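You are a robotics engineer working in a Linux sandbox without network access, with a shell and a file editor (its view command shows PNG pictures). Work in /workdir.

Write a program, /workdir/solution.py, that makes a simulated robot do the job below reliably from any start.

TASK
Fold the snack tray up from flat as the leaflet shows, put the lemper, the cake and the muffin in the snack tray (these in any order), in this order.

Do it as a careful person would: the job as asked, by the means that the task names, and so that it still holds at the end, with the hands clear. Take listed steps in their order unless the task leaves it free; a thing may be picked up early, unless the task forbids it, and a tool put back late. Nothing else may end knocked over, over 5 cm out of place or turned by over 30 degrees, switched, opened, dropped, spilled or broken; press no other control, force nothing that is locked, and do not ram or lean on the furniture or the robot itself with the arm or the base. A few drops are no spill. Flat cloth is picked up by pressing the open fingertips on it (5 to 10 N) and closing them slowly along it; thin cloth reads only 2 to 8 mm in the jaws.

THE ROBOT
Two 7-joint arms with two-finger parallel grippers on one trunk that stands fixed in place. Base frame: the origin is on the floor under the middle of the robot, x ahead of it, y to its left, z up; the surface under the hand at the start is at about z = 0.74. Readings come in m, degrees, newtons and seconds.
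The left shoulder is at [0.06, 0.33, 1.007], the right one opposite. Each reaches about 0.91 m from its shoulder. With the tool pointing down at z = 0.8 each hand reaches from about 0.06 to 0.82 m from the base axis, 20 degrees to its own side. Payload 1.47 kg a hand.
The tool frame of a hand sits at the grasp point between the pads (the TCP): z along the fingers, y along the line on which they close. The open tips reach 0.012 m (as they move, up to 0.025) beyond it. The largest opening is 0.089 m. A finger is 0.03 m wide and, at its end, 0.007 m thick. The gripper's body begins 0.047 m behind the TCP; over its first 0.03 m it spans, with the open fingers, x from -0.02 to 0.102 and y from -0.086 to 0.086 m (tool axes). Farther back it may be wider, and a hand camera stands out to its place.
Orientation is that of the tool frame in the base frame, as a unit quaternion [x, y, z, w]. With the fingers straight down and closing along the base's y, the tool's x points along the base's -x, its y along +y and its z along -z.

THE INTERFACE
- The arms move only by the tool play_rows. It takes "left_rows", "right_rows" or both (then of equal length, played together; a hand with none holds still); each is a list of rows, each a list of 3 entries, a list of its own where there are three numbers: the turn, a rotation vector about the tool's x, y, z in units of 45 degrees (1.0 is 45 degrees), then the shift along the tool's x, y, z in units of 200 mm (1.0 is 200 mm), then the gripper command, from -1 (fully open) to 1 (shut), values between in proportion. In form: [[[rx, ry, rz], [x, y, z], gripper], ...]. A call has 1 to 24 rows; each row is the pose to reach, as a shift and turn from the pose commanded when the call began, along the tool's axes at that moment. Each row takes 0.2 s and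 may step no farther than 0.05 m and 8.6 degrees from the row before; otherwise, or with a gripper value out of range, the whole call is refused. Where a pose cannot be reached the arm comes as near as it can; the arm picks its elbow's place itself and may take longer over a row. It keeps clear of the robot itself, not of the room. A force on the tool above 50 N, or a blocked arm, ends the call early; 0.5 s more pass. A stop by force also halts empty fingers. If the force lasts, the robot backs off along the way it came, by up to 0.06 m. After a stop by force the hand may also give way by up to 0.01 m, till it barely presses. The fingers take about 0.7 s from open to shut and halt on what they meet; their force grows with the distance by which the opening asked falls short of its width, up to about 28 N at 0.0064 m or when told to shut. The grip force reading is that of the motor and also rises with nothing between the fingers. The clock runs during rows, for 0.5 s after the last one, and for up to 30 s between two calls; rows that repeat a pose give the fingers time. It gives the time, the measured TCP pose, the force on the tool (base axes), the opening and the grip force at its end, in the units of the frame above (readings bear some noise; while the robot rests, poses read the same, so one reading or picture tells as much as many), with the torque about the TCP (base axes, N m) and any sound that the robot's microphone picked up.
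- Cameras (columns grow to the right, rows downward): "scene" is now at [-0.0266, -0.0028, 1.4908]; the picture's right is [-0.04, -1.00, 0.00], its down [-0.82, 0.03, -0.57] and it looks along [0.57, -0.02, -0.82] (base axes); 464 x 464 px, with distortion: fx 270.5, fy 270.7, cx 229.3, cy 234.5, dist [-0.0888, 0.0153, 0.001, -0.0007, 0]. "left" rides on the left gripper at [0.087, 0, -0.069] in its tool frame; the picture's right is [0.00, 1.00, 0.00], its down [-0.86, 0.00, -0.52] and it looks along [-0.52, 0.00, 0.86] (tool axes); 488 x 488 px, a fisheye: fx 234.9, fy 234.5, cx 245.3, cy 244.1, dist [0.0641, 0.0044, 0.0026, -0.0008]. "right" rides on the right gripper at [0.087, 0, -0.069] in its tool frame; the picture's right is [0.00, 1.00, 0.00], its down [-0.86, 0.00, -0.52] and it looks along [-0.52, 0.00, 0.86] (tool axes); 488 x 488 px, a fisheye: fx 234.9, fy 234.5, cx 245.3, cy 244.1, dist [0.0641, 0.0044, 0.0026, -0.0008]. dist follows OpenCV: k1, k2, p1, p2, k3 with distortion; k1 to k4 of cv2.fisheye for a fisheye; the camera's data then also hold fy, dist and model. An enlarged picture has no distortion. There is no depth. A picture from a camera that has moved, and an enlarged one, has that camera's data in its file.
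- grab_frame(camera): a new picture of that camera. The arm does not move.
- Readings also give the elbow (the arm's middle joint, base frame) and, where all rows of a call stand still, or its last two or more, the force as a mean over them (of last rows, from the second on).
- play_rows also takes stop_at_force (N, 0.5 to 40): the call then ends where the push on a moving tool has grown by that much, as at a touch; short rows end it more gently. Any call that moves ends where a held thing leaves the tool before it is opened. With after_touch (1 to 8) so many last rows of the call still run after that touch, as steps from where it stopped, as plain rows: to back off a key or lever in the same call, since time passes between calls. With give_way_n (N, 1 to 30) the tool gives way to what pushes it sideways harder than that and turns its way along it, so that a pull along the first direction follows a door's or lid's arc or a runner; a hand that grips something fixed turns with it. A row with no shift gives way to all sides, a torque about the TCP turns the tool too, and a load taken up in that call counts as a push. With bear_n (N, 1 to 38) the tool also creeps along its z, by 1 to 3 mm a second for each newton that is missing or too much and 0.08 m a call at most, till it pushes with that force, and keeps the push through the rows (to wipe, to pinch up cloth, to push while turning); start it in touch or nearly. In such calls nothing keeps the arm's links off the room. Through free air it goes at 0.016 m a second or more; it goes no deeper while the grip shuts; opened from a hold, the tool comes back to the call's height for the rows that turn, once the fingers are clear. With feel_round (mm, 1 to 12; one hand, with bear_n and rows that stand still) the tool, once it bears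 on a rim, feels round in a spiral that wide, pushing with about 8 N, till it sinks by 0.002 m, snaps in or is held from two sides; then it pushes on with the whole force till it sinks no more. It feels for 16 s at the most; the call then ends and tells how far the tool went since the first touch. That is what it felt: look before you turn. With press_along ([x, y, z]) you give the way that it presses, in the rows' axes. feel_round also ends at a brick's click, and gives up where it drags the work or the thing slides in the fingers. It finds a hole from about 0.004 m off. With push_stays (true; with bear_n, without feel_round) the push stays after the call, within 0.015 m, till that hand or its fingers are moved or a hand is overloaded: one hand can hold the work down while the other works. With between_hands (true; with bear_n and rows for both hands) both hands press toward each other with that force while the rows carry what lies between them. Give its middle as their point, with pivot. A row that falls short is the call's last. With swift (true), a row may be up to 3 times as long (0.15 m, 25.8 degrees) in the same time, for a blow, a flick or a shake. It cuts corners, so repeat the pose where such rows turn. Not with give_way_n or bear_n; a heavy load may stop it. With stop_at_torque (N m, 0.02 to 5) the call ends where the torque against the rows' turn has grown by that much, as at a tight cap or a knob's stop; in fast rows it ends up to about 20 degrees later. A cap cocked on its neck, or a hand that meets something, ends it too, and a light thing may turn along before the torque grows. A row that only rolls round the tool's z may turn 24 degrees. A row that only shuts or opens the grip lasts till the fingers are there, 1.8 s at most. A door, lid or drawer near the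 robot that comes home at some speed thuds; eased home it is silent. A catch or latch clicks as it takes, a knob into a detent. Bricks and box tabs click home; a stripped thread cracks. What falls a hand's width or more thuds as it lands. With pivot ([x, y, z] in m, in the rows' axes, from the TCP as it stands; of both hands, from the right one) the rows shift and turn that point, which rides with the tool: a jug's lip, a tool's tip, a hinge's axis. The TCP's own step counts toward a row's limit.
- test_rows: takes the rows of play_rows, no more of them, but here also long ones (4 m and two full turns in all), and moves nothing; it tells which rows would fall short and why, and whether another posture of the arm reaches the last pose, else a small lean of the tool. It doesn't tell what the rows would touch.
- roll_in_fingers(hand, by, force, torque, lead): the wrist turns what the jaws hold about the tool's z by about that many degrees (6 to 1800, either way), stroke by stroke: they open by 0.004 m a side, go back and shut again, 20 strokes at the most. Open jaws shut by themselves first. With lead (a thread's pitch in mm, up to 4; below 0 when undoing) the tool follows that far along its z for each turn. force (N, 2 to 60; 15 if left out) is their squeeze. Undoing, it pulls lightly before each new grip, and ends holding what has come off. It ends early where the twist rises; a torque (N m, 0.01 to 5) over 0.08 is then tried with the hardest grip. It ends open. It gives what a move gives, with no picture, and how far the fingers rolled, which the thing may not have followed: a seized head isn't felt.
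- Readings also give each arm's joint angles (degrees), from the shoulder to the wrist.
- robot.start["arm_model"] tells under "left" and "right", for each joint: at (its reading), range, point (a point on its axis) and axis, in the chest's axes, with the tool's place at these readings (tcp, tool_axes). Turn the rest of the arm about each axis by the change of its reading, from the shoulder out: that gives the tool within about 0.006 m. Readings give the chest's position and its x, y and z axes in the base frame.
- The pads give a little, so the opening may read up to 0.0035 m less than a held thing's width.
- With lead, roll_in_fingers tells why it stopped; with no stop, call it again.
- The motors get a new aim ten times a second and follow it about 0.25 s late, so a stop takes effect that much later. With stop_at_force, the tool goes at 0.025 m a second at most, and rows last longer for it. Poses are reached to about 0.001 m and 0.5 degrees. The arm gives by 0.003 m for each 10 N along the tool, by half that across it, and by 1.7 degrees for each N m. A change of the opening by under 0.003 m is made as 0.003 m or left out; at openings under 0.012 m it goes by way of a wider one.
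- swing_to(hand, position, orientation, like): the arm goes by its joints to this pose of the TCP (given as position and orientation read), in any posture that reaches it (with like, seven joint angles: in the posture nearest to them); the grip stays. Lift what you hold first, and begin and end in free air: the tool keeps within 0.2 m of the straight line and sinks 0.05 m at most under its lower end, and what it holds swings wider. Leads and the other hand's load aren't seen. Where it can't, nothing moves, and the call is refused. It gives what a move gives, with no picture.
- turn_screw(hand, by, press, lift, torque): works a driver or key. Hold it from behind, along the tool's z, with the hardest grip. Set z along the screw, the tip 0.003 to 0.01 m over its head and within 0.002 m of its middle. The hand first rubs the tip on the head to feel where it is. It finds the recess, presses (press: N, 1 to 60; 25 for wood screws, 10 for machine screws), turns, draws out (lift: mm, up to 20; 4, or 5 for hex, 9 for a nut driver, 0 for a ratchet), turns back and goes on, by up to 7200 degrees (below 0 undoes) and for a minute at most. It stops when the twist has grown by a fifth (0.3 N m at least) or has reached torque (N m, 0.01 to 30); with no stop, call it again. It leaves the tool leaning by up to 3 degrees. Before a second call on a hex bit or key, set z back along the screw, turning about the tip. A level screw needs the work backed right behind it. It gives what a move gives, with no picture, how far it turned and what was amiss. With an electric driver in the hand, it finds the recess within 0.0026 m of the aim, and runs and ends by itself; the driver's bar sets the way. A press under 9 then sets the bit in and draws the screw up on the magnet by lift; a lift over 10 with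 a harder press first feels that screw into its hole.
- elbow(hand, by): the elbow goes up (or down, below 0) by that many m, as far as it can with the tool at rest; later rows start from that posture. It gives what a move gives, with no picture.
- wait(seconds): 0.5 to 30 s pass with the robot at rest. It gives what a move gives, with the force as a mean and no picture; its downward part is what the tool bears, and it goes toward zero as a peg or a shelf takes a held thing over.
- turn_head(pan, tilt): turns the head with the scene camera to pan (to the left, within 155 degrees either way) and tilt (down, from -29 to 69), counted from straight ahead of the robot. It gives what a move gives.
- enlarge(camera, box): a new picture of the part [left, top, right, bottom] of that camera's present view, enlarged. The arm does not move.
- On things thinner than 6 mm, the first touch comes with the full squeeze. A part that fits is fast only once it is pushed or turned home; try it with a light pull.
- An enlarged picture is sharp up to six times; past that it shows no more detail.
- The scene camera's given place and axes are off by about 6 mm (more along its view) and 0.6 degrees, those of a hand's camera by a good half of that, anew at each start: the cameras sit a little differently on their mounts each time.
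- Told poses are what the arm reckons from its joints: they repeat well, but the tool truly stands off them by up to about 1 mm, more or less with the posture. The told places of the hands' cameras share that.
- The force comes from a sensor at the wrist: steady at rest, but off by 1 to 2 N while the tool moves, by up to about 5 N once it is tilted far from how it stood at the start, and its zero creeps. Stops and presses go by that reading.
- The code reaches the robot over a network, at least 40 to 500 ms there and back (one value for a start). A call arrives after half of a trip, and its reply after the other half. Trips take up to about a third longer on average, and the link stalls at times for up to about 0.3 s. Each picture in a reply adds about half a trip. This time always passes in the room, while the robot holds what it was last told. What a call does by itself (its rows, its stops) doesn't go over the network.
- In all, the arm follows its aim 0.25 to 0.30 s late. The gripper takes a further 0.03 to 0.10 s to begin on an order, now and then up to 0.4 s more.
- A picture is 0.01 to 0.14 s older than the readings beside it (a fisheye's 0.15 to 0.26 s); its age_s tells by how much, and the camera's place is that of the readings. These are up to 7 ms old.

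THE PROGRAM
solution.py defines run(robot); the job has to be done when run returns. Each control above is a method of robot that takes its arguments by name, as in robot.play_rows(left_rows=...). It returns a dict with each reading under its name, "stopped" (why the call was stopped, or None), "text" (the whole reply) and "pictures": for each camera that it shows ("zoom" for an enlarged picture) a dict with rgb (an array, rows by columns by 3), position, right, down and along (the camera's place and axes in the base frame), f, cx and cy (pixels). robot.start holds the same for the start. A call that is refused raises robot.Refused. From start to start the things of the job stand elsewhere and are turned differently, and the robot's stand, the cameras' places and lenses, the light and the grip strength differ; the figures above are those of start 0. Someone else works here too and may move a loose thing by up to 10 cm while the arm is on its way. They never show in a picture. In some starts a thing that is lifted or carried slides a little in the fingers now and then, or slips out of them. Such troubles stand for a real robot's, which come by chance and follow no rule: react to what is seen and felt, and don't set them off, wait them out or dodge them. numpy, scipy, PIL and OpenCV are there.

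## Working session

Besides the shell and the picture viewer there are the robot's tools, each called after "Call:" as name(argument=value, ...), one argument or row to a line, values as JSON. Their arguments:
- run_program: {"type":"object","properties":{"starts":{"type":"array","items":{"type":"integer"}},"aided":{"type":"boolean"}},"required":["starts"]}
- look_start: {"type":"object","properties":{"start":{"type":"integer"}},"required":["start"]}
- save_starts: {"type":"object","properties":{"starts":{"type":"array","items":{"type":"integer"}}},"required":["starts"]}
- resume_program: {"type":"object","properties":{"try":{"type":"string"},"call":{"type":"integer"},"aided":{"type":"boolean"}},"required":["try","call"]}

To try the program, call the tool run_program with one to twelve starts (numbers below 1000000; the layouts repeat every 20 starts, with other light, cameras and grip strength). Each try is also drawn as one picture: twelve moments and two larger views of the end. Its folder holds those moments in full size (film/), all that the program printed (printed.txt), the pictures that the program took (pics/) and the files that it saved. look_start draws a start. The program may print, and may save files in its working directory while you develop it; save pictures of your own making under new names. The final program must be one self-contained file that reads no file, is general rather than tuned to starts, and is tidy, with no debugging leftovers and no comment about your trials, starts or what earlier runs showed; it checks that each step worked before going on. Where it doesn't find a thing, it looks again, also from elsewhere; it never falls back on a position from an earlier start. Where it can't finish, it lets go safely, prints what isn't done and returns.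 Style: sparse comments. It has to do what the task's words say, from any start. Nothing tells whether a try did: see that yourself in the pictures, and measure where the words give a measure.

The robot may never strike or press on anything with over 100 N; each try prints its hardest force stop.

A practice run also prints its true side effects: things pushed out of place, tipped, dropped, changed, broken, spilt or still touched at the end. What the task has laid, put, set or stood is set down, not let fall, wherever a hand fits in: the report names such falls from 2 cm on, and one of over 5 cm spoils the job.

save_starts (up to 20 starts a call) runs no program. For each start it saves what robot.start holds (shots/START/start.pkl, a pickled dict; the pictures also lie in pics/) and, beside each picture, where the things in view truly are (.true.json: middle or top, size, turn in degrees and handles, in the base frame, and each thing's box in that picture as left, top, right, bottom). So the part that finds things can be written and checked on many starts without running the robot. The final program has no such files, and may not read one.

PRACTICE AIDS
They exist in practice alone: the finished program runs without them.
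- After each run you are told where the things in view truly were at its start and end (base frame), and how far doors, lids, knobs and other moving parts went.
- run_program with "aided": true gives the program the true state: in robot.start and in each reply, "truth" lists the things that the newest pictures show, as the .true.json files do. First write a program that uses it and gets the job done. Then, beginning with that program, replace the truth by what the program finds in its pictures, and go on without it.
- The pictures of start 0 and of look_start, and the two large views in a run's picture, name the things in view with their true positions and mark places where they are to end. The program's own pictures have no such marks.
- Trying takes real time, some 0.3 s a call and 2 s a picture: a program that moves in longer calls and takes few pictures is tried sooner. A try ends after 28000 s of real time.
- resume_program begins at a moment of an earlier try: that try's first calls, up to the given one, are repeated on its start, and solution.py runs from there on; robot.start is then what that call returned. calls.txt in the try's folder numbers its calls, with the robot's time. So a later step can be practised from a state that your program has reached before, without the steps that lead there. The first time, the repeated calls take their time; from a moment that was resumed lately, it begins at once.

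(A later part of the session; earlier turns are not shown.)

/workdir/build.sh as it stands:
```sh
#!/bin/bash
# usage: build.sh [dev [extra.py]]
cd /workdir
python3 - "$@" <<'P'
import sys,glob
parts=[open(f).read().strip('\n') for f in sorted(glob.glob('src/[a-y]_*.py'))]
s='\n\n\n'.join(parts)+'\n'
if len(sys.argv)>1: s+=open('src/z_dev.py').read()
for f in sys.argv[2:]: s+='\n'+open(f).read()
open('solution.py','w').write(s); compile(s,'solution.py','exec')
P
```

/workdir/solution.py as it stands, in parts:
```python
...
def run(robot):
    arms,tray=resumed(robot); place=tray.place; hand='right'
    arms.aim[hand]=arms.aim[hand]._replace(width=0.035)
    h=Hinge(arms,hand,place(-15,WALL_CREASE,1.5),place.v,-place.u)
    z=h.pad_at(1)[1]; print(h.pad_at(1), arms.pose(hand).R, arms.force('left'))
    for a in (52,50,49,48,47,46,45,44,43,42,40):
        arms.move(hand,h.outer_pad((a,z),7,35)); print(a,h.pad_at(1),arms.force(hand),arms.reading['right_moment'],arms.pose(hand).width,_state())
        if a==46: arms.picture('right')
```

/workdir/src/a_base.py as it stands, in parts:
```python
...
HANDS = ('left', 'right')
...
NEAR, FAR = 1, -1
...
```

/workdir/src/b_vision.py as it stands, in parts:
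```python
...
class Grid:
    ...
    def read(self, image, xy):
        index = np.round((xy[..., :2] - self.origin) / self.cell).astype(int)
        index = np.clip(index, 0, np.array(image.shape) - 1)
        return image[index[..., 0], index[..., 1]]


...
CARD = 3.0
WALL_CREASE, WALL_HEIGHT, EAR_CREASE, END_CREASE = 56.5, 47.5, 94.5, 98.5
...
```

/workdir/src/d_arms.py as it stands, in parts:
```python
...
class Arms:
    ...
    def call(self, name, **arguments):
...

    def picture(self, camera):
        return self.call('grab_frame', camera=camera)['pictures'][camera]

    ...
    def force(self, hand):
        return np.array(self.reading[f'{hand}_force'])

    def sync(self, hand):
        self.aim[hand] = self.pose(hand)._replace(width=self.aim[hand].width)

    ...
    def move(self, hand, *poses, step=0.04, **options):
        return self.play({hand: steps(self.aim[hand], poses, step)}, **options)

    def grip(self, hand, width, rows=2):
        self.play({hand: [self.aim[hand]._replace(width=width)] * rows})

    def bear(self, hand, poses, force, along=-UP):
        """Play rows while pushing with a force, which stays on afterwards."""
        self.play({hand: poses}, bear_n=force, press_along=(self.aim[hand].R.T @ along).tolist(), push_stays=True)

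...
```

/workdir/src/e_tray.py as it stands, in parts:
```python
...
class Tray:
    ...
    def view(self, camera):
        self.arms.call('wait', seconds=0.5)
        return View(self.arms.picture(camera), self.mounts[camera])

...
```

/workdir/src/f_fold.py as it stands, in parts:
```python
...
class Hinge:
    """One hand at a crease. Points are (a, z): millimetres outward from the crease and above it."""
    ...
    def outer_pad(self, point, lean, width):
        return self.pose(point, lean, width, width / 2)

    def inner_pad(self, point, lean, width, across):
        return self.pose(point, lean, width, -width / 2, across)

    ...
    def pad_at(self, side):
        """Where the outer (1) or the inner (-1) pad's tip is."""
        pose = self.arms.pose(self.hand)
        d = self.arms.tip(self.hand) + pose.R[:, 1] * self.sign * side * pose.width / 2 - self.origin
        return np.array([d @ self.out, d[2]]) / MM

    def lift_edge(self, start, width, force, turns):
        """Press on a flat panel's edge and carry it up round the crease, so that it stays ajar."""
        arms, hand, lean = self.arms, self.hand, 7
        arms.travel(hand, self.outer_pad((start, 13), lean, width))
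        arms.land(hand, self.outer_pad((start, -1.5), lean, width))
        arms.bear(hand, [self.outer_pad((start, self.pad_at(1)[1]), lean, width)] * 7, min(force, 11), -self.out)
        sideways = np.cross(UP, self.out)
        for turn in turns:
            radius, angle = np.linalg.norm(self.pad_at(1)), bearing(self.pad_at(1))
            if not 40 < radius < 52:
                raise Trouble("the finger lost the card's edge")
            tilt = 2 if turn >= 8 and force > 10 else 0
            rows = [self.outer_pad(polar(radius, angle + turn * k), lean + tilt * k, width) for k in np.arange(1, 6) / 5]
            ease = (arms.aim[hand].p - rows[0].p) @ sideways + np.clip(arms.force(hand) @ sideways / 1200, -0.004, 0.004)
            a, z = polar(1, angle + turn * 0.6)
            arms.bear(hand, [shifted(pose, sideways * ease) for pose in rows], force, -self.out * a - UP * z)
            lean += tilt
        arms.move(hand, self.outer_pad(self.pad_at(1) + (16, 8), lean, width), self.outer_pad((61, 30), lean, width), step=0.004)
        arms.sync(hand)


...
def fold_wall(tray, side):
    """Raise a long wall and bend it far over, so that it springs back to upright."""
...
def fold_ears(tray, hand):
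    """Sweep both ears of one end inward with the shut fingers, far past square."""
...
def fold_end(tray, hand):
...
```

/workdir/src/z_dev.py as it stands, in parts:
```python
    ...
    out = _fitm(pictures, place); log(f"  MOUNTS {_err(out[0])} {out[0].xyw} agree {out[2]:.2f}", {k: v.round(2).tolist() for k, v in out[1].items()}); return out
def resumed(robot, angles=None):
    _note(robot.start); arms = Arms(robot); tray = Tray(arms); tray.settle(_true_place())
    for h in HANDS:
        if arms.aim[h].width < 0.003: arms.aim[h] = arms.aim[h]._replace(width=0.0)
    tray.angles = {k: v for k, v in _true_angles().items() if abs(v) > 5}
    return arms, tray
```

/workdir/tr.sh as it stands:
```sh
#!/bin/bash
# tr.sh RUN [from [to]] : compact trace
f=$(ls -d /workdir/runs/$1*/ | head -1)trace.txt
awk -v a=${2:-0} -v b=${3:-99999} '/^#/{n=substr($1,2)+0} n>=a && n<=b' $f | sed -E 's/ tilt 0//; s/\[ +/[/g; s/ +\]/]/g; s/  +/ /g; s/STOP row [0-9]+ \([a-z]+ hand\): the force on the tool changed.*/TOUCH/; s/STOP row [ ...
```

Call:
resume_program(
  try="046_start13",
  call=58,
  aided=true,
)

```text
start 13: the program ran to its end; ended at 106 s after 12 calls; force stops 0; side effects: st box is still touched; st box front is still touched; picture: runs/047_start13/film.png
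truly, at the start (base frame, m): snack tray middle [0.474, 0.124, 0.741], turned -105.0 degrees; lemper middle [0.638, -0.244, 0.766], turned 146.0 degrees; snack tray inside top [0.478, 0.123, 0.743], turned -105.0 degrees; cake middle [0.572, -0.202, 0.765], turned 61.0 degrees; muffin middle [0.507, -0.161, 0.767], turned 58.0 degrees; snack tray front wall middle [0.396, 0.145, 0.741], turned to -0.0 degrees (shut 90.0, open 0.0); snack tray left front ear middle [0.428, 0.26, 0.741], turned to -0.0 degrees (shut 90.0, open 0.0); snack tray left outer wall middle [0.505, 0.243, 0.741], turned to 0.0 degrees (shut 90.0, open 0.0); snack tray back wall middle [0.552, 0.104, 0.741], turned to -0.0 degrees (shut 90.0, open 0.0); snack tray left wall top middle [0.512, 0.269, 0.741], turned to -0.0 degrees (shut 90.0, open 0.0); snack tray right front ear middle [0.367, 0.029, 0.741], turned to 0.0 degrees (shut 90.0, open 0.0); snack tray right outer wall middle [0.443, 0.006, 0.741], turned to 0.0 degrees (shut 90.0, open 0.0); snack tray left back ear middle [0.581, 0.22, 0.741], turned to 0.0 degrees (shut 90.0, open 0.0); snack tray left inner wall middle [0.519, 0.295, 0.741], turned to -0.0 degrees (shut 90.0, open 0.0); snack tray right wall top middle [0.436, -0.021, 0.741], turned to -0.0 degrees (shut 90.0, open 0.0); snack tray right back ear middle [0.521, -0.011, 0.741], turned to -0.0 degrees (shut 90.0, open 0.0)
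truly, at the end (base frame, m): snack tray middle [0.447, 0.151, 0.741], turned -91.0 degrees; lemper middle [0.638, -0.244, 0.766], turned 146.0 degrees; snack tray inside top [0.451, 0.151, 0.743], turned -91.0 degrees; cake middle [0.572, -0.202, 0.765], turned 61.0 degrees; muffin middle [0.507, -0.161, 0.767], turned 58.0 degrees; snack tray front wall middle [0.366, 0.152, 0.741], turned to -0.0 degrees (shut 90.0, open 0.0); snack tray back wall middle [0.528, 0.15, 0.742], turned to 0.0 degrees (shut 90.0, open 0.0); snack tray left outer wall middle [0.449, 0.274, 0.742], turned to 0.0 degrees (shut 90.0, open 0.0); snack tray right front ear middle [0.366, 0.033, 0.742], turned to 0.0 degrees (shut 90.0, open 0.0); snack tray left back ear middle [0.528, 0.27, 0.742], turned to 0.0 degrees (shut 90.0, open 0.0); snack tray left wall top middle [0.449, 0.301, 0.742], turned to 0.0 degrees (shut 90.0, open 0.0); snack tray left front ear middle [0.37, 0.272, 0.741], turned to 0.0 degrees (shut 90.0, open 0.0); snack tray right outer wall middle [0.445, 0.029, 0.742], turned to 0.0 degrees (shut 90.0, open 0.0); snack tray right back ear middle [0.525, 0.031, 0.742], turned to 0.0 degrees (shut 90.0, open 0.0); snack tray left inner wall middle [0.45, 0.328, 0.742], turned to 0.0 degrees (shut 90.0, open 0.0); snack tray right wall top middle [0.445, 0.001, 0.742], turned to -0.0 degrees (shut 90.0, open 0.0)
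truly, parts that move: snack tray front wall turns from 90 (shut) to 0 (open) degrees: -0 at the start, -0 to -0 on the way, -0 at the end; snack tray left front ear turns from 90 (shut) to 0 (open) degrees: -0 at the start, -0 to -0 on the way, 0 at the end; snack tray left outer wall turns from 90 (shut) to 0 (open) degrees: 0 at the start, 0 to 0 on the way, 0 at the end; snack tray back wall turns from 90 (shut) to 0 (open) degrees: -0 at the start, -0 to -0 on the way, 0 at the end; snack tray left wall top turns from 90 (shut) to 0 (open) degrees: -0 at the start, -0 to -0 on the way, 0 at the end; snack tray right front ear turns from 90 (shut) to 0 (open) degrees: 0 at the start, 0 to 0 on the way, 0 at the end; snack tray right outer wall turns from 90 (shut) to 0 (open) degrees: 0 at the start, 0 to 0 on the way, 0 at the end; snack tray left back ear turns from 90 (shut) to 0 (open) degrees: 0 at the start, 0 to 0 on the way, 0 at the end
[54.859  -0.4673] [[-0.0112 -0.993   0.1172]
 [-0.9999  0.0114  0.0007]
 [-0.0021 -0.1171 -0.9931]] [ 8.6  0.7 31.7]
52 [51.8022 -0.4095] [-0.2  0.3  0.3] [-0.03, -0.02, 0.0] 0.0347 [ 0.447  0.151 89.   ] tilt 0 W 0/0 L 0/0 0/0/0 R 0/0 0/-0/0
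50 [49.7938 -0.2096] [ 0.   0.2 -0.3] [-0.03, -0.01, 0.0] 0.0347 [ 0.447  0.151 89.   ] tilt 0 W 0/0 L 0/0 0/0/0 R 0/0 0/-0/0
49 [49.0957 -0.1096] [-0.1  0.1 -0.3] [-0.01, -0.02, 0.0] 0.0347 [ 0.447  0.151 89.   ] tilt 0 W 0/0 L 0/0 0/0/0 R 0/0 0/-0/0
48 [47.5959 -0.5096] [ 0.  -0.1  1.7] [-0.03, 0.02, 0.0] 0.0347 [ 0.447  0.151 89.   ] tilt 0 W 0/0 L 0/0 0/0/0 R 0/0 0/-0/0
47 [47.735  -0.4832] [-0.8 -0.2  2.4] [-0.05, 0.07, 0.0] 0.0351 [ 0.447  0.151 89.   ] tilt 0 W 0/0 L 0/0 0/0/0 R 0/0 0/-0/0
46 [47.5106 -0.5425] [-2.1 -0.6  2.7] [-0.03, 0.09, 0.03] 0.0351 [ 0.447  0.151 89.   ] tilt 0 W 0/0 L 0/0 0/0/0 R 0/0 0/-0/0
45 [47.5891 -0.3919] [-3.4 -1.3  3.4] [-0.02, 0.12, 0.05] 0.0355 [ 0.447  0.151 89.   ] tilt 0 W -0/0 L 0/0 0/0/0 R 0/0 0/-0/0
44 [47.4627 -0.4502] [-4.6 -1.6  3.9] [-0.03, 0.18, 0.05] 0.0355 [ 0.447  0.151 89.   ] tilt 0 W -0/0 L 0/0 0/0/0 R 0/0 0/-0/0
43 [47.3627 -0.4502] [-4.6 -1.8  4. ] [0.0, 0.18, 0.05] 0.0355 [ 0.447  0.151 89.   ] tilt 0 W -0/0 L 0/0 0/0/0 R 0/0 0/-0/0
42 [47.4384 -0.398 ] [-6.  -2.1  4.6] [-0.03, 0.22, 0.06] 0.0359 [ 0.447  0.151 89.   ] tilt 0 W -0/0 L 0/0 0/0/0 R 0/0 0/-0/0
40 [47.3843 -0.4654] [-8.1 -1.   4.5] [0.0, 0.27, 0.03] 0.0363 [ 0.447  0.151 89.   ] tilt 0 W -0/0 L 0/0 0/0/0 R 0/0 0/-0/0
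```

```bash
cd /workdir && python3 - <<'E'
s=open('src/f_fold.py').read()
s=s.replace('''        arms.bear(hand, [self.outer_pad((start, self.pad_at(1)[1]), lean, width)] * 7, min(force, 11), -self.out)
''','''        arms.move(hand, self.outer_pad((43, self.pad_at(1)[1] - 0.3), lean, width), step=0.0015)
        arms.bear(hand, [arms.aim[hand]] * 4, min(force, 11), -self.out)
''')
open('src/f_fold.py','w').write(s)
E
cat > e.py <<'E'
def run(robot):
    arms,tray=resumed(robot)
    try:
        fold_wall(tray,NEAR); fold_wall(tray,FAR); fold_ears(tray,'left'); fold_ears(tray,'right')
        fold_end(tray,'right'); fold_end(tray,'left')
    except Trouble as e: print('TROUBLE',e)
E
./tr.sh 046 40 52 | cut -c1-200; python3 - <<'E'
s=open('/workdir/src/z_dev.py').read()
s=s.replace("def resumed(robot, angles=None):","def resumed(robot, mounts={}):").replace("    return arms, tray\n","    tray.mounts.update({k: np.array(v) for k, v in mounts.items()})\n    return arms, tray\n")
open('/workdir/src/z_dev.py','w').write(s)
E
sed -i "s/resumed(robot)/resumed(robot,$(grep MOUNTS runs/046_start13/trace.txt | sed 's/.*{/{/'))/" e.py; head -3 e.py; ./build.sh dev e.py
```

```text
#41 65.0 calibrate L [27.5 21.6 163.9] w0.0 F[0.3,0.1,0.0] q[-14,-14,35,136,10,56,14] | [0.447 0.152 89.] W 0/0 L 0/0 0/0/0 R 0/0 0/0/-0
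#44 69.4 calibrate L [7.2 0.8 104.1] w0.0 F[-0.1,0.3,-0.1] q[-22,-1,45,136,2,45,112] | [0.447 0.152 89.] W 0/0 L 0/0 0/0/0 R 0/0 0/0/-0
#47 73.6 calibrate.aside L [266.1 71.1 144.] w0.0 F[0.1,0.1,0.1] q[-39,-25,23,150,12,54,103] | [0.447 0.152 89.] W 0/0 L 0/0 0/0/0 R 0/0 0/0/-0
 MOUNTS err [0.4 0.7] 0.7 [0.4463 0.1525 89.6829] agree 0.97 {'left': [-1.0,2.0,2.19,-0.22,0.02,-0.02],'right': [-0.16,-0.43,-2.07,0.07,0.11,-0.32]}
#48 77.0 wall.__init__.travel.turn_for.swing L [265.6 71.4 145.9] w0.0 F[-0.3,0.2,-0.3] q[-15,-23,0,149,0,54,4] | [0.447 0.152 89.] W 0/0 L 0/0 0/0/0 R 0/0 0/0/-0
#49 81.0 wall.__init__.travel L [6.4 -14.3 16.7] w0.0 F[-0.4,-0.2,-0.2] q[7,13,7,139,51,32,-31] | [0.447 0.152 89.] W 0/0 L 0/0 0/0/0 R 0/0 0/0/-0
#50 83.1 wall.__init__.land.lower L [6.8 -13.8 5.2] w0.0 F[-0.5,-0.1,0.1] q[7,15,8,138,52,31,-33] | [0.447 0.152 89.] W 0/0 L 0/0 0/0/0 R 0/0 0/0/0 TOUCH
#51 85.0 wall.__init__.bear L [7.3 -14.5 3.3] w0.0 F[-11.2,3.8,32.2] q[6,16,8,138,53,31,-34] | [0.447 0.151 89.] W 0/0 L 0/0 0/0/0 R 0/0 0/0/-0
#52 86.8 wall.__init__.slide.bear L [7.4 -14.5 3.9] w0.0 F[8.0,-2.2,31.4] q[5,15,9,139,56,30,-38] | [0.447 0.151 89.] W 0/0 L 0/0 0/0/0 R 0/0 0/0/-0
def run(robot):
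    arms,tray=resumed(robot,{'left': [-1.0, 2.0, 2.19, -0.22, 0.02, -0.02], 'right': [-0.16, -0.43, -2.07, 0.07, 0.11, -0.32]})
    try:
```

Call:
resume_program(
  try="046_start13",
  call=47,
  aided=true,
)

```text
start 13: the program ran to its end; ended at 427 s after 182 calls; force stops 0; side effects: st box right side is still touched; st box right inner is still touched; picture: runs/048_start13/film.png
truly, at the start (base frame, m): snack tray middle [0.474, 0.124, 0.741], turned -105.0 degrees; lemper middle [0.638, -0.244, 0.766], turned 146.0 degrees; snack tray inside top [0.478, 0.123, 0.743], turned -105.0 degrees; cake middle [0.572, -0.202, 0.765], turned 61.0 degrees; muffin middle [0.507, -0.161, 0.767], turned 58.0 degrees; snack tray front wall middle [0.396, 0.145, 0.741], turned to -0.0 degrees (shut 90.0, open 0.0); snack tray left front ear middle [0.428, 0.26, 0.741], turned to -0.0 degrees (shut 90.0, open 0.0); snack tray left outer wall middle [0.505, 0.243, 0.741], turned to 0.0 degrees (shut 90.0, open 0.0); snack tray back wall middle [0.552, 0.104, 0.741], turned to -0.0 degrees (shut 90.0, open 0.0); snack tray left wall top middle [0.512, 0.269, 0.741], turned to -0.0 degrees (shut 90.0, open 0.0); snack tray right front ear middle [0.367, 0.029, 0.741], turned to 0.0 degrees (shut 90.0, open 0.0); snack tray right outer wall middle [0.443, 0.006, 0.741], turned to 0.0 degrees (shut 90.0, open 0.0); snack tray left back ear middle [0.581, 0.22, 0.741], turned to 0.0 degrees (shut 90.0, open 0.0); snack tray left inner wall middle [0.519, 0.295, 0.741], turned to -0.0 degrees (shut 90.0, open 0.0); snack tray right wall top middle [0.436, -0.021, 0.741], turned to -0.0 degrees (shut 90.0, open 0.0); snack tray right back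 ear middle [0.521, -0.011, 0.741], turned to -0.0 degrees (shut 90.0, open 0.0)
truly, at the end (base frame, m): snack tray middle [0.464, 0.139, 0.784], turned -102.0 degrees; lemper middle [0.638, -0.244, 0.766], turned 146.0 degrees; snack tray inside top [0.468, 0.138, 0.785], turned -102.0 degrees; cake middle [0.572, -0.202, 0.765], turned 61.0 degrees; muffin middle [0.507, -0.161, 0.767], turned 58.0 degrees; snack tray right front ear middle [0.413, 0.06, 0.829], turned to 89.0 degrees (shut 90.0, open 0.0); snack tray right wall top middle [0.447, 0.056, 0.854], turned to 76.3 degrees (shut 90.0, open 0.0); snack tray right inner wall middle [0.45, 0.07, 0.833], turned to 66.3 degrees (shut 90.0, open 0.0); snack tray right outer wall middle [0.445, 0.049, 0.83], turned to 86.1 degrees (shut 90.0, open 0.0); snack tray front wall middle [0.408, 0.156, 0.807], turned to 85.9 degrees (shut 90.0, open 0.0); snack tray back wall middle [0.522, 0.132, 0.807], turned to 85.9 degrees (shut 90.0, open 0.0); snack tray left front ear middle [0.434, 0.269, 0.779], turned to 4.6 degrees (shut 90.0, open 0.0); snack tray left outer wall middle [0.488, 0.256, 0.756], turned to 1.9 degrees (shut 90.0, open 0.0); snack tray left back ear middle [0.56, 0.237, 0.779], turned to -39.4 degrees (shut 90.0, open 0.0); snack tray left inner wall middle [0.499, 0.308, 0.746], turned to 0.3 degrees (shut 90.0, open 0.0); snack tray left wall top middle [0.494, 0.282, 0.751], turned to 0.5 degrees (shut 90.0, open 0.0)
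truly, parts that move: snack tray front wall turns from 90 (shut) to 0 (open) degrees: -0 at the start, -0 to 161.5 on the way, 85.9 at the end; snack tray left front ear turns from 90 (shut) to 0 (open) degrees: -0 at the start, -78.9 to 20.4 on the way, 4.6 at the end; snack tray left outer wall turns from 90 (shut) to 0 (open) degrees: 0 at the start, -1.8 to 1.9 on the way, 1.9 at the end; snack tray back wall turns from 90 (shut) to 0 (open) degrees: -0 at the start, -0 to 161 on the way, 85.9 at the end; snack tray left wall top turns from 90 (shut) to 0 (open) degrees: -0 at the start, -0.1 to 1.6 on the way, 0.5 at the end; snack tray right front ear turns from 90 (shut) to 0 (open) degrees: 0 at the start, -78.9 to 155.4 on the way, 89 at the end; snack tray right outer wall turns from 90 (shut) to 0 (open) degrees: 0 at the start, 0 to 90.5 on the way, 86.1 at the end; snack tray left back ear turns from 90 (shut) to 0 (open) degrees: 0 at the start, -78.9 to 0 on the way, -39.4 at the end
TROUBLE the tabs did not click home
```

```bash
cd /workdir; ./tr.sh 048 | grep -E "FIT|MOUNT|STOP|SHORT|HEARD|REFUS" | cut -c1-250; ./tr.sh 048 | tail -5
```

```text
 FIT @9 err [0.6 0.8] 0.5 agree 0.95 moved 1.7 seen W 0/0 L 0/0 0/0/0 R 0/0 0/0/0 | [0.447 0.152 89.] W 0/0 L 0/0 0/0/0 R 0/0 0/0/-0
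 FIT @32 err [0.6 0.9] 0.5 agree 0.91 moved 0.2 seen W 93/0 L -41/0 0/0/0 R -41/0 0/0/0 | [0.447 0.152 89.] W 92/0 L -42/0 0/0/0 R -42/0 0/0/-0
 FIT @47 err [-0. -1.4] 0.9 agree 0.85 moved 5.8 seen W 92/0 L -43/0 0/0/0 R -41/0 0/0/0 | [0.449 0.156 89.] W 92/0 L -42/0 0/0/0 R -42/0 0/0/-0
 FIT @70 err [0.7 -1.6] 1.1 agree 0.83 moved 0.9 seen W 92/91 L -43/-39 0/0/0 R -42/-46 0/0/0 | [0.449 0.156 89.] W 92/90 L -42/-40 0/0/0 R -42/-40 0/0/-0
 FIT @83 err [0.9 -0.7] 0.8 agree 0.92 moved 1.4 seen W 93/91 L -41/-38 0/0/0 R -41/-41 0/0/0 | [0.45 0.157 89.] W 92/90 L -42/-40 0/0/0 R -42/-40 0/0/-0
 FIT @92 err [3.3 3.7] 0.7 agree 0.26 moved 32.9 seen W 85/86 L 75/75 0/0/0 R -41/-41 0/0/0 | [0.466 0.147 78.] W 92/90 L 5/-40 0/0/0 R -42/-40 1/0/-0
 FIT @92 err [1.8 -0.3] 0.6 agree 0.74 moved 3.3 seen W 89/91 L 71/75 0/0/0 R -41/-41 0/0/0 | [0.466 0.147 78.] W 92/90 L 5/-40 0/0/0 R -42/-40 1/0/-0
 FIT @105 err [-0.6 0.5] 0.3 agree 0.93 moved 4.9 seen W 92/91 L 75/75 0/0/0 R -40/-39 0/0/0 | [0.465 0.153 78.] W 92/90 L 5/-40 0/0/0 R -42/-40 1/0/-0
 FIT @114 err [0. 0.8] 0.3 agree 0.95 moved 0.7 seen W 84/87 L 75/75 0/0/0 R 77/78 0/0/0 | [0.465 0.153 78.] W 84/86 L 5/-39 0/0/0 R 79/73 1/0/-0
 FIT @127 err [-0.9 0.7] 0.6 agree 0.96 moved 1.7 seen W 83/87 L 73/75 0/0/0 R 75/76 0/0/0 | [0.466 0.153 78.] W 84/86 L 5/-39 0/0/0 R 79/73 1/0/-0
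#178 419.1 end.lock_end.rise L [-86.5 -26. 87.7] w0.0 F[0.1,0.4,-0.3] q[13,36,20,88,-2,83,22] | [0.467 0.153 78.] W 86/86 L 5/-39 0/0/0 R 89/89 88/85/80
#179 422.5 end.lock_end.aside L [245.8 139.8 147.3] w0.0 F[0.5,0.2,-0.3] q[-14,-22,-2,149,-1,54,18] | [0.467 0.153 78.] W 86/86 L 5/-39 0/0/0 R 89/89 88/83/83
#180 424.1 end.lock_end.grip R [-87.2 31.6 20.] w28.9 F[0.0,0.2,-0.2] q[46,27,2,113,-1,39,-119] | [0.467 0.148 78.] W 86/86 L 5/-39 0/0/0 R 89/89 87/81/68
#181 425.4 end.lock_end.rise R [-85.3 31. 29.8] w28.9 F[-0.1,0.2,-0.5] q[46,26,2,113,-2,42,-119] | [0.465 0.144 78.] tilt 3 W 86/86 L 5/-39 2/0/0 R 89/89 87/80/68
#182 426.6 end.lock_end.rise R [-79.7 31. 85.8] w28.9 F[0.3,0.2,-0.3] q[45,20,3,111,-1,49,-119] | [0.464 0.139 78.] tilt 13 W 86/86 L 5/-39 2/0/0 R 89/89 86/76/66
```

```bash
cd /workdir && ./tr.sh 048 74 92 | cut -c1-230; ./tr.sh 048 128 178 | sed -E 's/W [0-9/]+ L [-0-9/]+ [-0-9/]+//; s/end\.//' | cut -c1-200
```

```text
#74 218.7 wall.release.rise R [-7.9 16.8 81.6] w0.0 F[0.2,0.5,-0.3] q[26,25,24,116,22,23,-152] | [0.449 0.155 89.] W 92/90 L -42/-40 0/0/0 R -42/-40 0/0/-0
#75 220.9 ears.__init__.travel.turn_for.aside R [-270.5 65.6 142.] w0.0 F[-0.1,0.6,0.1] q[20,-12,14,139,4,52,-140] | [0.449 0.155 89.] W 92/90 L -42/-40 0/0/0 R -42/-40 0/0/-0
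#76 227.0 ears.__init__.travel.turn_for.swing R [-269.5 64.2 145.4] w0.0 F[-0.1,0.1,-0.2] q[32,-12,2,139,1,52,129] | [0.449 0.155 89.] W 92/90 L -42/-40 0/0/0 R -42/-40 0/0/-0
#77 229.6 ears.__init__.travel R [-44. -2.9 61.8] w0.0 F[0.0,0.3,-0.3] q[34,24,11,116,24,27,114] | [0.449 0.155 89.] W 92/90 L -42/-40 0/0/0 R -42/-40 0/0/-0
#78 233.2 ears.__init__.land.lower R [-43.8 -3.6 8.6] w0.0 F[-0.2,0.3,0.1] q[34,31,12,115,26,21,110] | [0.449 0.155 89.] W 92/90 L -42/-40 0/0/0 R -42/-40 0/0/0 TOUCH
#79 235.1 ears.__init__.bear R [-44.4 -4.4 8.] w0.0 F[-8.2,-7.6,29.1] q[34,32,12,115,26,20,110] | [0.45 0.157 89.] W 92/90 L -42/-40 0/0/0 R -42/-40 0/0/-0
#80 236.7 ears.__init__.slide.bear R [-44.5 -4.4 8.3] w0.0 F[0.3,4.3,27.2] q[33,31,14,116,28,18,108] | [0.45 0.157 89.] W 92/90 L -42/-40 0/0/0 R -42/-40 0/0/-0
#81 239.2 ears.look.travel L [110.4 7.7 90.8] w0.0 F[0.4,0.0,0.1] q[-2,-4,11,142,2,44,98] | [0.45 0.157 89.] W 92/90 L -42/-40 0/0/0 R -42/-40 0/0/-0
 FIT @83 err [0.9 -0.7] 0.8 agree 0.92 moved 1.4 seen W 93/91 L -41/-38 0/0/0 R -41/-41 0/0/0 | [0.45 0.157 89.] W 92/90 L -42/-40 0/0/0 R -42/-40 0/0/-0
#84 243.2 ears.travel L [123.1 123.6 0.5] w0.0 F[-1.9,1.1,6.8] q[-1,-7,12,164,4,27,96] | [0.45 0.157 89.] W 92/90 L -42/-40 0/0/0 R -42/-40 0/0/-0
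#85 248.3 ears L [96.8 70.5 0.3] w0.0 F[3.1,29.9,8.8] q[1,6,11,150,-1,25,105] | [0.467 0.143 78.] W 101/90 L 20/-40 -2/2/0 R -42/-40 1/0/-0
#86 251.6 ears L [126.9 85.2 53.7] w0.0 F[0.3,0.3,0.0] q[-3,-4,9,150,2,36,95] | [0.47 0.144 76.] W 92/90 L 5/-40 0/1/0 R -42/-40 1/0/-0
#87 254.2 ears.travel L [151.8 -53.3 3.] w0.0 F[-6.5,1.4,17.0] q[-1,25,7,120,-4,36,98] | [0.47 0.144 76.] W 92/90 L 5/-40 0/0/0 R -42/-40 1/0/-0
#88 259.5 ears L [94.3 12. 3.1] w0.0 F[-5.5,9.4,17.9] q[3,14,8,138,-4,29,105] | [0.466 0.147 78.] W 92/90 L 5/-40 0/0/0 R -42/-40 1/0/-0
#89 261.9 ears L [138. 24.6 54.4] w0.0 F[-0.2,0.3,-0.1] q[-1,4,7,139,0,38,96] | [0.466 0.147 78.] W 92/90 L 5/-40 0/0/0 R -42/-40 1/0/-0
#90 263.0 ears.look.travel L [113.1 46. 89.1] w0.0 F[-0.1,0.0,-0.2] q[0,-4,9,142,2,43,97] | [0.466 0.147 78.] W 92/90 L 5/-40 0/0/0 R -42/-40 1/0/-0
 FIT @92 err [3.3 3.7] 0.7 agree 0.26 moved 32.9 seen W 85/86 L 75/75 0/0/0 R -41/-41 0/0/0 | [0.466 0.147 78.] W 92/90 L 5/-40 0/0/0 R -42/-40 1/0/-0
 FIT @92 err [1.8 -0.3] 0.6 agree 0.74 moved 3.3 seen W 89/91 L 71/75 0/0/0 R -41/-41 0/0/0 | [0.466 0.147 78.] W 92/90 L 5/-40 0/0/0 R -42/-40 1/0/-0
#128 338.7 lift_edge.travel R [-192.5 -0.5 16.2] w30.0 F[0.1,0.5,-0.2] q[33,16,5,134,9,26,-139] | [0.466 0.153 78.]  R 79/73 1/0/-0
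#129 340.7 lift_edge.land.lower R [-193.1 -0.1 3.1] w30.0 F[0.2,0.3,-0.1] q[32,18,5,134,9,24,-139] | [0.466 0.153 78.]  R 79/73 1/0/0 TOUCH
#130 343.4 lift_edge R [-183.2 -1.9 2.8] w31.2 F[-2.8,-6.9,3.1] q[34,19,4,132,7,24,-136] | [0.466 0.153 78.]  R 79/73 1/0/-0
#131 344.8 lift_edge.bear R [-183. -2. 2.8] w31.6 F[-3.2,-7.3,3.6] q[34,19,4,132,7,25,-136] | [0.466 0.153 78.]  R 79/73 1/0/-0
#132 346.5 lift_edge.bear R [-182.9 -1.7 4.8] w31.2 F[-0.6,-7.7,0.1] q[33,19,5,132,7,25,-138] | [0.466 0.153 78.]  R 79/73 1/0/0
#133 348.1 lift_edge.bear R [-182. -1.9 9.] w31.6 F[-1.8,-7.6,0.3] q[33,18,5,132,7,25,-137] | [0.466 0.153 78.]  R 79/73 2/2/2
#134 349.8 lift_edge.bear R [-180.6 -1.9 16.2] w31.6 F[-1.7,-7.6,0.5] q[33,17,5,132,7,26,-137] | [0.466 0.153 78.]  R 79/73 2/7/6
#135 351.5 lift_edge.bear R [-177.1 -1.7 25.7] w31.6 F[-0.3,-8.0,1.4] q[34,16,5,131,7,28,-136] | [0.466 0.153 78.]  R 79/73 2/12/12
#136 353.1 lift_edge.bear R [-173.9 -2.2 33.3] w31.2 F[-1.7,-6.8,1.9] q[34,16,5,130,6,29,-136] | [0.467 0.156 78.]  R 79/73 2/18/15
#137 354.8 lift_edge.bear R [-167. -2.4 39.8] w31.2 F[-1.3,-6.7,4.0] q[34,16,5,129,6,30,-135] | [0.467 0.156 78.]  R 79/73 0/24/24
#138 357.8 lift_edge R [-196.2 0.4 32.3] w30.0 F[0.1,0.5,-0.3] q[32,13,6,134,8,27,-139] | [0.467 0.156 78.]  R 79/73 0/7/6
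#139 359.1 roll_end R [-220.8 -1.1 29.9] w0.0 F[0.1,0.4,-0.3] q[18,10,17,143,40,18,-171] | [0.467 0.156 78.]  R 79/73 0/7/6
#140 360.4 roll_end R [-216.3 -0.9 6.9] w0.0 F[0.1,0.4,-0.3] q[18,14,18,142,43,14,-174] | [0.467 0.156 78.]  R 79/73 0/7/6
#141 364.0 roll_end R [-87.5 0.2 84.6] w0.0 F[-0.5,-0.2,0.6] q[30,16,13,123,18,26,-141] | [0.467 0.156 78.]  R 89/89 86/18/16
#142 365.3 roll_end R [-95.5 5.2 77.3] w28.1 F[0.3,-0.2,1.1] q[30,16,13,125,18,25,-141] | [0.467 0.156 78.]  R 90/90 90/20/17
#143 366.9 roll_end R [-102. 13.9 65.5] w56.2 F[0.7,-0.1,2.7] q[32,17,13,126,16,24,-139] | [0.467 0.156 78.]  R 90/90 90/31/22
#144 368.4 roll_end R [-99.5 24.1 55.3] w56.2 F[1.1,-0.1,2.3] q[35,18,11,126,12,25,-134] | [0.467 0.156 78.]  R 90/90 90/50/21
#145 369.7 roll_end R [-98.7 28.4 49.9] w56.6 F[2.3,-0.3,3.0] q[35,18,11,126,12,23,-134] | [0.467 0.156 78.]  R 90/90 90/61/21
#146 371.3 roll_end R [-96.4 30.8 43.3] w52.6 F[1.6,1.0,2.5] q[36,20,10,126,10,24,-131] | [0.467 0.156 78.]  R 90/90 90/74/22
#147 372.5 roll_end R [-89. 31.5 41.8] w31.6 F[0.6,-0.4,2.6] q[42,21,6,121,7,30,-127] | [0.467 0.156 78.]  R 92/92 89/89/20
#148 373.8 roll_end R [-87.9 31.3 32.8] w28.9 F[0.3,0.9,3.8] q[44,24,3,116,2,35,-123] | [0.467 0.156 78.]  R 92/92 89/93/38
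#149 375.1 roll_end R [-89. 31.6 22.8] w26.5 F[-0.2,1.6,2.7] q[47,28,2,111,-1,41,-119] | [0.467 0.156 78.]  R 90/90 88/97/53
#150 376.1 roll_end R [-90.5 31.6 20.9] w20.3 F[0.0,3.8,6.1] q[46,27,2,112,-1,40,-120] | [0.467 0.156 78.]  R 89/89 89/98/61
#151 377.7 roll_end R [-90.8 31.5 20.6] w19.5 F[1.5,8.1,6.3] q[46,27,2,113,-1,39,-120] | [0.467 0.156 78.]  R 89/89 89/94/67
#152 379.2 release.slide.bear L [45.3 1.4 8.] w0.0 F[-10.7,4.6,28.2] q[5,16,4,134,36,36,57] | [0.467 0.155 78.]  R 89/89 89/93/68
#153 380.4 release.rise L [44.6 3.1 10.7] w0.0 F[0.1,0.6,-0.3] q[5,16,4,134,36,37,57] | [0.467 0.153 78.]  R 89/89 89/92/69
#154 381.5 release.rise L [45.8 3.7 88.7] w0.0 F[-0.2,0.5,0.0] q[5,5,3,133,30,48,65] | [0.467 0.152 78.]  R 89/89 89/92/70
#155 383.9 lock_end.travel.turn_for.aside L [247.2 140.4 146.6] w0.0 F[0.3,0.6,-0.2] q[-11,-22,-5,148,-2,54,82] | [0.467 0.152 78.]  R 89/89 89/92/70
#156 386.1 lock_end.travel.turn_for.swing L [246.5 141.2 145.7] w0.0 F[0.3,0.3,0.0] q[-16,-23,0,149,0,54,12] | [0.467 0.152 78.]  R 89/89 89/91/70
#157 389.2 lock_end.travel L [-30.5 -41.5 87.9] w0.0 F[-0.1,0.1,-0.2] q[9,36,18,87,-4,85,17] | [0.467 0.152 78.]  R 89/89 89/90/72
#158 390.8 lock_end L [-90.5 -32.3 67.9] w0.0 F[0.5,0.7,0.2] q[14,39,20,86,-3,82,22] | [0.467 0.152 78.]  R 89/89 89/90/72
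#159 392.3 lock_end.press.bear L [-89.7 -32.7 57.] w0.0 F[-1.1,2.1,5.2] q[14,40,20,86,-3,81,22] | [0.467 0.152 78.]  R 89/89 89/90/72
#160 393.8 lock_end.press.bear L [-89.6 -34.2 56.] w0.0 F[-0.1,0.0,11.6] q[14,40,20,87,-3,80,22] | [0.467 0.152 78.]  R 89/89 89/91/71
#161 395.2 lock_end.grip R [-91.1 30.8 20.5] w18.3 F[-1.5,-0.3,10.2] q[46,27,2,113,-1,39,-120] | [0.467 0.152 78.]  R 89/89 89/89/74
#162 396.8 lock_end.press.bear L [-89.6 -34.2 56.1] w0.0 F[-0.4,0.3,12.3] q[14,40,20,87,-3,80,22] | [0.467 0.152 78.]  R 89/89 89/89/74
#163 398.5 lock_end.grip R [-91.5 30.8 20.6] w17.9 F[0.7,0.2,0.1] q[46,27,2,114,-1,39,-120] | [0.467 0.152 78.]  R 89/89 88/86/78
#164 399.9 lock_end.press.bear L [-89.7 -34.2 56.1] w0.0 F[-2.1,2.1,19.8] q[14,40,20,87,-3,80,22] | [0.467 0.152 78.]  R 89/89 88/87/78
#165 401.4 lock_end.grip R [-91.6 30.7 20.5] w17.5 F[0.0,-1.3,0.1] q[46,27,2,114,-1,39,-120] | [0.467 0.152 78.]  R 89/89 88/85/80
#166 402.9 lock_end.press.bear L [-89.7 -34.2 56.1] w0.0 F[-0.4,-0.3,21.0] q[14,39,20,88,-3,79,22] | [0.467 0.152 78.]  R 89/89 88/85/80
#167 404.1 lock_end.grip R [-91.6 30.8 20.6] w17.2 F[0.3,-2.8,0.6] q[46,27,2,114,-1,39,-120] | [0.467 0.152 78.]  R 89/89 88/85/80
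#168 405.6 lock_end.press.bear L [-89.6 -34.2 56.] w0.0 F[-1.6,1.6,28.3] q[14,39,20,88,-3,79,22] | [0.467 0.152 78.]  R 89/89 88/85/80
#169 407.1 lock_end.grip R [-91.4 30.7 20.6] w17.2 F[1.8,0.1,-1.7] q[46,27,2,114,-1,39,-120] | [0.467 0.152 78.]  R 89/89 88/85/80
#170 408.5 lock_end.press.bear L [-89.6 -34.2 55.8] w0.0 F[-0.7,0.3,28.8] q[14,39,20,88,-3,79,21] | [0.467 0.152 78.]  R 89/89 88/85/80
#171 409.8 lock_end.grip R [-91.5 30.8 20.7] w17.2 F[0.6,-2.2,-0.4] q[46,27,2,114,-1,39,-120] | [0.467 0.152 78.]  R 89/89 88/85/80
#172 411.3 lock_end.press.bear L [-89.6 -34.1 55.7] w0.0 F[-2.9,2.1,35.2] q[14,39,20,88,-3,79,21] | [0.467 0.152 78.]  R 89/89 88/85/80
#173 412.7 lock_end.grip R [-91.4 30.8 20.7] w17.2 F[1.1,-0.7,1.1] q[46,27,2,114,-1,39,-120] | [0.467 0.152 78.]  R 89/89 88/85/80
#174 414.2 lock_end.press.bear L [-89.5 -34.2 55.6] w0.0 F[0.7,-0.9,34.7] q[14,39,20,89,-3,78,21] | [0.467 0.152 78.]  R 89/89 88/85/80
#175 415.4 lock_end.grip R [-91.4 30.8 20.8] w17.2 F[1.6,0.0,1.8] q[46,27,2,114,-1,39,-120] | [0.467 0.152 78.]  R 89/89 88/85/80
#176 416.9 lock_end.press.bear L [-89.4 -34.2 55.9] w0.0 F[5.3,-4.2,18.6] q[14,39,20,89,-3,78,21] | [0.467 0.152 78.]  R 89/89 88/85/80
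#177 418.2 lock_end.rise L [-87.4 -26. 58.2] w0.0 F[0.5,0.5,-0.4] q[14,38,20,89,-3,80,22] | [0.467 0.153 78.]  R 89/89 88/85/80
#178 419.1 lock_end.rise L [-86.5 -26. 87.7] w0.0 F[0.1,0.4,-0.3] q[13,36,20,88,-2,83,22] | [0.467 0.153 78.]  R 89/89 88/85/80
```

```bash
cd /workdir && grep -n " 372.5 \| 373.8 \| 357.8 \| 327" runs/048_start13/calls.txt; ./tr.sh 048 120 127 | cut -c1-120; python3 - <<'E'
s=open('src/d_arms.py').read()
s=s.replace('''    def picture(self, camera):
        return''','''    def rest(self):
        """Let the arms settle; a hand that is free is then where it was told to be."""
        self.call('wait', seconds=0.5)
        for hand in HANDS:
            if np.linalg.norm(self.force(hand)) < 4:
                self.sync(hand)

    def picture(self, camera):
        self.rest()
        return''')
open('src/d_arms.py','w').write(s)
s=open('src/e_tray.py').read()
s=s.replace("        self.arms.call('wait', seconds=0.5)\n","")
open('src/e_tray.py','w').write(s)
E
cat > e.py <<'E'
def run(robot):
    arms,tray=resumed(robot); place=tray.place; hand='right'; end=-1
    arms.aim[hand]=arms.aim[hand]._replace(width=0.032)
    hinge=Hinge(arms, hand, place(END_CREASE * end, 0, CARD / 2), place.u * end, -place.v * end)
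    try:
        for point, lean, width in (((-30, 30), 5, 32), ((-31, 20), 0, 33), ((-31, 12), 0, 33), ((-31, 5), 0, 33), ((-24,5.5),0,26), ((-17,6),0,19), ((-11, 6.5), 0, 13), ((-11, 6.5), 0, 13), ((-3.2,6.5),0,0), ((-3.2,6.5),0,0)):
            arms.move(hand, hinge.inner_pad(point, lean, width, 31), step=0.003)
        arms.picture(hand)
        arms.grip(hand,0.014,3); arms.grip(hand,0,3); arms.grip(hand,0.014,3)
    except Trouble as e: print('TROUBLE',e)
E
./build.sh dev e.py
```

```text
185:185 357.8 s play_rows
194:194 372.5 s play_rows
195:195 373.8 s play_rows
#120 322.4 end.__init__.land.lower L [45.4 1.2 9.] w0.0 F[0.6,0.3,0.1] q[5,16,4,134,36,36,57] | [0.465 0.153 78.] W 84/8
#121 324.2 end.__init__.bear L [45.8 1. 8.2] w0.0 F[-9.4,2.2,25.8] q[5,16,4,134,36,36,57] | [0.466 0.153 78.] W 84/86 L 
#122 325.7 end.__init__.slide.bear L [45.7 1.1 8.3] w0.0 F[-2.4,-2.9,28.2] q[4,16,5,135,37,35,55] | [0.466 0.153 78.] W 
#123 326.9 end.__init__.slide.bear L [45.7 1. 8.3] w0.0 F[-1.1,-3.0,27.8] q[4,16,5,135,38,35,55] | [0.466 0.153 78.] W 8
#124 333.1 end.look.travel.turn_for.swing R [-282.1 28.2 145.2] w0.0 F[0.0,0.4,-0.4] q[34,-12,0,140,0,52,-127] | [0.466 
#125 334.8 end.look.travel R [-159.6 0.6 105.3] w30.0 F[-0.1,0.2,-0.2] q[38,12,4,119,-1,49,-127] | [0.466 0.153 78.] W 8
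 FIT @127 err [-0.9 0.7] 0.6 agree 0.96 moved 1.7 seen W 83/87 L 73/75 0/0/0 R 75/76 0/0/0 | [0.466 0.153 78.] W 84/86 L
```

Call:
resume_program(
  try="048_start13",
  call=194,
  aided=true,
)

```text
start 13: the program ran to its end; ended at 390 s after 15 calls; force stops 0; side effects: st box is still touched; picture: runs/049_start13/film.png
truly, at the start (base frame, m): snack tray middle [0.474, 0.124, 0.741], turned -105.0 degrees; lemper middle [0.638, -0.244, 0.766], turned 146.0 degrees; snack tray inside top [0.478, 0.123, 0.743], turned -105.0 degrees; cake middle [0.572, -0.202, 0.765], turned 61.0 degrees; muffin middle [0.507, -0.161, 0.767], turned 58.0 degrees; snack tray front wall middle [0.396, 0.145, 0.741], turned to -0.0 degrees (shut 90.0, open 0.0); snack tray left front ear middle [0.428, 0.26, 0.741], turned to -0.0 degrees (shut 90.0, open 0.0); snack tray left outer wall middle [0.505, 0.243, 0.741], turned to 0.0 degrees (shut 90.0, open 0.0); snack tray back wall middle [0.552, 0.104, 0.741], turned to -0.0 degrees (shut 90.0, open 0.0); snack tray left wall top middle [0.512, 0.269, 0.741], turned to -0.0 degrees (shut 90.0, open 0.0); snack tray right front ear middle [0.367, 0.029, 0.741], turned to 0.0 degrees (shut 90.0, open 0.0); snack tray right outer wall middle [0.443, 0.006, 0.741], turned to 0.0 degrees (shut 90.0, open 0.0); snack tray left back ear middle [0.581, 0.22, 0.741], turned to 0.0 degrees (shut 90.0, open 0.0); snack tray left inner wall middle [0.519, 0.295, 0.741], turned to -0.0 degrees (shut 90.0, open 0.0); snack tray right wall top middle [0.436, -0.021, 0.741], turned to -0.0 degrees (shut 90.0, open 0.0); snack tray right back ear middle [0.521, -0.011, 0.741], turned to -0.0 degrees (shut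 90.0, open 0.0)
truly, at the end (base frame, m): snack tray middle [0.467, 0.156, 0.741], turned -102.0 degrees; lemper middle [0.638, -0.244, 0.766], turned 146.0 degrees; snack tray inside top [0.47, 0.155, 0.743], turned -102.0 degrees; cake middle [0.572, -0.202, 0.765], turned 61.0 degrees; muffin middle [0.507, -0.161, 0.767], turned 58.0 degrees; snack tray right front ear middle [0.414, 0.069, 0.766], turned to 89.5 degrees (shut 90.0, open 0.0); snack tray right inner wall middle [0.448, 0.066, 0.767], turned to 101.6 degrees (shut 90.0, open 0.0); snack tray right outer wall middle [0.446, 0.059, 0.766], turned to 89.5 degrees (shut 90.0, open 0.0); snack tray right wall top middle [0.447, 0.063, 0.79], turned to 77.3 degrees (shut 90.0, open 0.0); snack tray right back ear middle [0.48, 0.056, 0.766], turned to 89.5 degrees (shut 90.0, open 0.0); snack tray left outer wall middle [0.491, 0.276, 0.742], turned to 0.1 degrees (shut 90.0, open 0.0); snack tray front wall middle [0.41, 0.168, 0.766], turned to 86.6 degrees (shut 90.0, open 0.0); snack tray back wall middle [0.523, 0.144, 0.766], turned to 86.5 degrees (shut 90.0, open 0.0); snack tray left front ear middle [0.436, 0.284, 0.764], turned to 4.6 degrees (shut 90.0, open 0.0); snack tray left back ear middle [0.562, 0.252, 0.763], turned to -39.4 degrees (shut 90.0, open 0.0); snack tray left wall top middle [0.497, 0.303, 0.742], turned to -0.0 degrees (shut 90.0, open 0.0)
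truly, parts that move: snack tray front wall turns from 90 (shut) to 0 (open) degrees: -0 at the start, -0 to 161.5 on the way, 86.6 at the end; snack tray left front ear turns from 90 (shut) to 0 (open) degrees: -0 at the start, -78.9 to 20.4 on the way, 4.6 at the end; snack tray left outer wall turns from 90 (shut) to 0 (open) degrees: 0 at the start, -1.8 to 0.1 on the way, 0.1 at the end; snack tray back wall turns from 90 (shut) to 0 (open) degrees: -0 at the start, -0 to 161 on the way, 86.5 at the end; snack tray left wall top turns from 90 (shut) to 0 (open) degrees: -0 at the start, -0.1 to 1.6 on the way, -0 at the end; snack tray right front ear turns from 90 (shut) to 0 (open) degrees: 0 at the start, -78.9 to 155.4 on the way, 89.5 at the end; snack tray right outer wall turns from 90 (shut) to 0 (open) degrees: 0 at the start, 0 to 90.7 on the way, 89.5 at the end; snack tray left back ear turns from 90 (shut) to 0 (open) degrees: 0 at the start, -78.9 to 0 on the way, -39.4 at the end
```

```bash
cd /workdir; ./tr.sh 049 | sed -E 's/W [0-9/]+ L [-0-9/]+ [-0-9/]+//; s/end\.//; s/ q\[[^]]*\]//' | cut -c1-200
```

```text
#1 374.2 R [-83.9 31.1 31.2] w32.0 F[0.0,0.1,3.8] | [0.467 0.156 78.]  R 95/95 91/92/36
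#2 375.5 R [-83.6 30.7 22.4] w32.4 F[-0.1,-0.9,3.9] | [0.467 0.156 78.]  R 94/94 91/95/43
#3 376.7 R [-83.6 31.3 14.] w32.4 F[0.6,-0.5,3.5] | [0.467 0.156 78.]  R 94/93 91/98/48
#4 378.0 R [-83.7 30.9 7.5] w32.4 F[-0.1,-0.2,2.9] | [0.467 0.156 78.]  R 93/93 91/98/52
#5 379.1 R [-86.7 31. 5.4] w27.3 F[0.1,2.3,-0.4] | [0.467 0.156 78.]  R 89/89 89/98/60
#6 381.0 R [-91.2 30.4 6.9] w18.7 F[0.0,0.2,-0.3] | [0.467 0.156 78.]  R 89/89 89/71/104 LEFT
#7 382.1 R [-93.4 30.8 7.] w13.7 F[1.1,0.9,-2.4] | [0.467 0.156 78.]  R 89/89 89/70/104
#8 382.9 R [-93.4 30.8 7.2] w13.7 F[0.7,0.8,-2.3] | [0.467 0.156 78.]  R 89/89 89/70/104
#9 383.8 R [-95.5 30.6 7.4] w9.7 F[1.1,0.4,-0.1] | [0.467 0.156 78.]  R 90/90 90/70/110
#10 384.7 R [-95.5 30.6 7.4] w9.4 F[1.3,0.7,-0.2] | [0.467 0.156 78.]  R 90/90 90/70/110
#13 387.5 grip R [-95.4 30. 7.5] w14.4 F[0.2,0.3,-0.1] | [0.466 0.156 78.]  R 90/90 90/76/103
#14 389.0 grip R [-95.3 29.9 7.7] w9.4 F[-1.7,1.3,-0.3] | [0.466 0.156 78.]  R 90/90 90/77/103
#15 390.4 grip R [-95.4 30.7 7.2] w14.4 F[-0.1,0.3,-0.2] | [0.467 0.156 78.]  R 90/90 90/77/102
```

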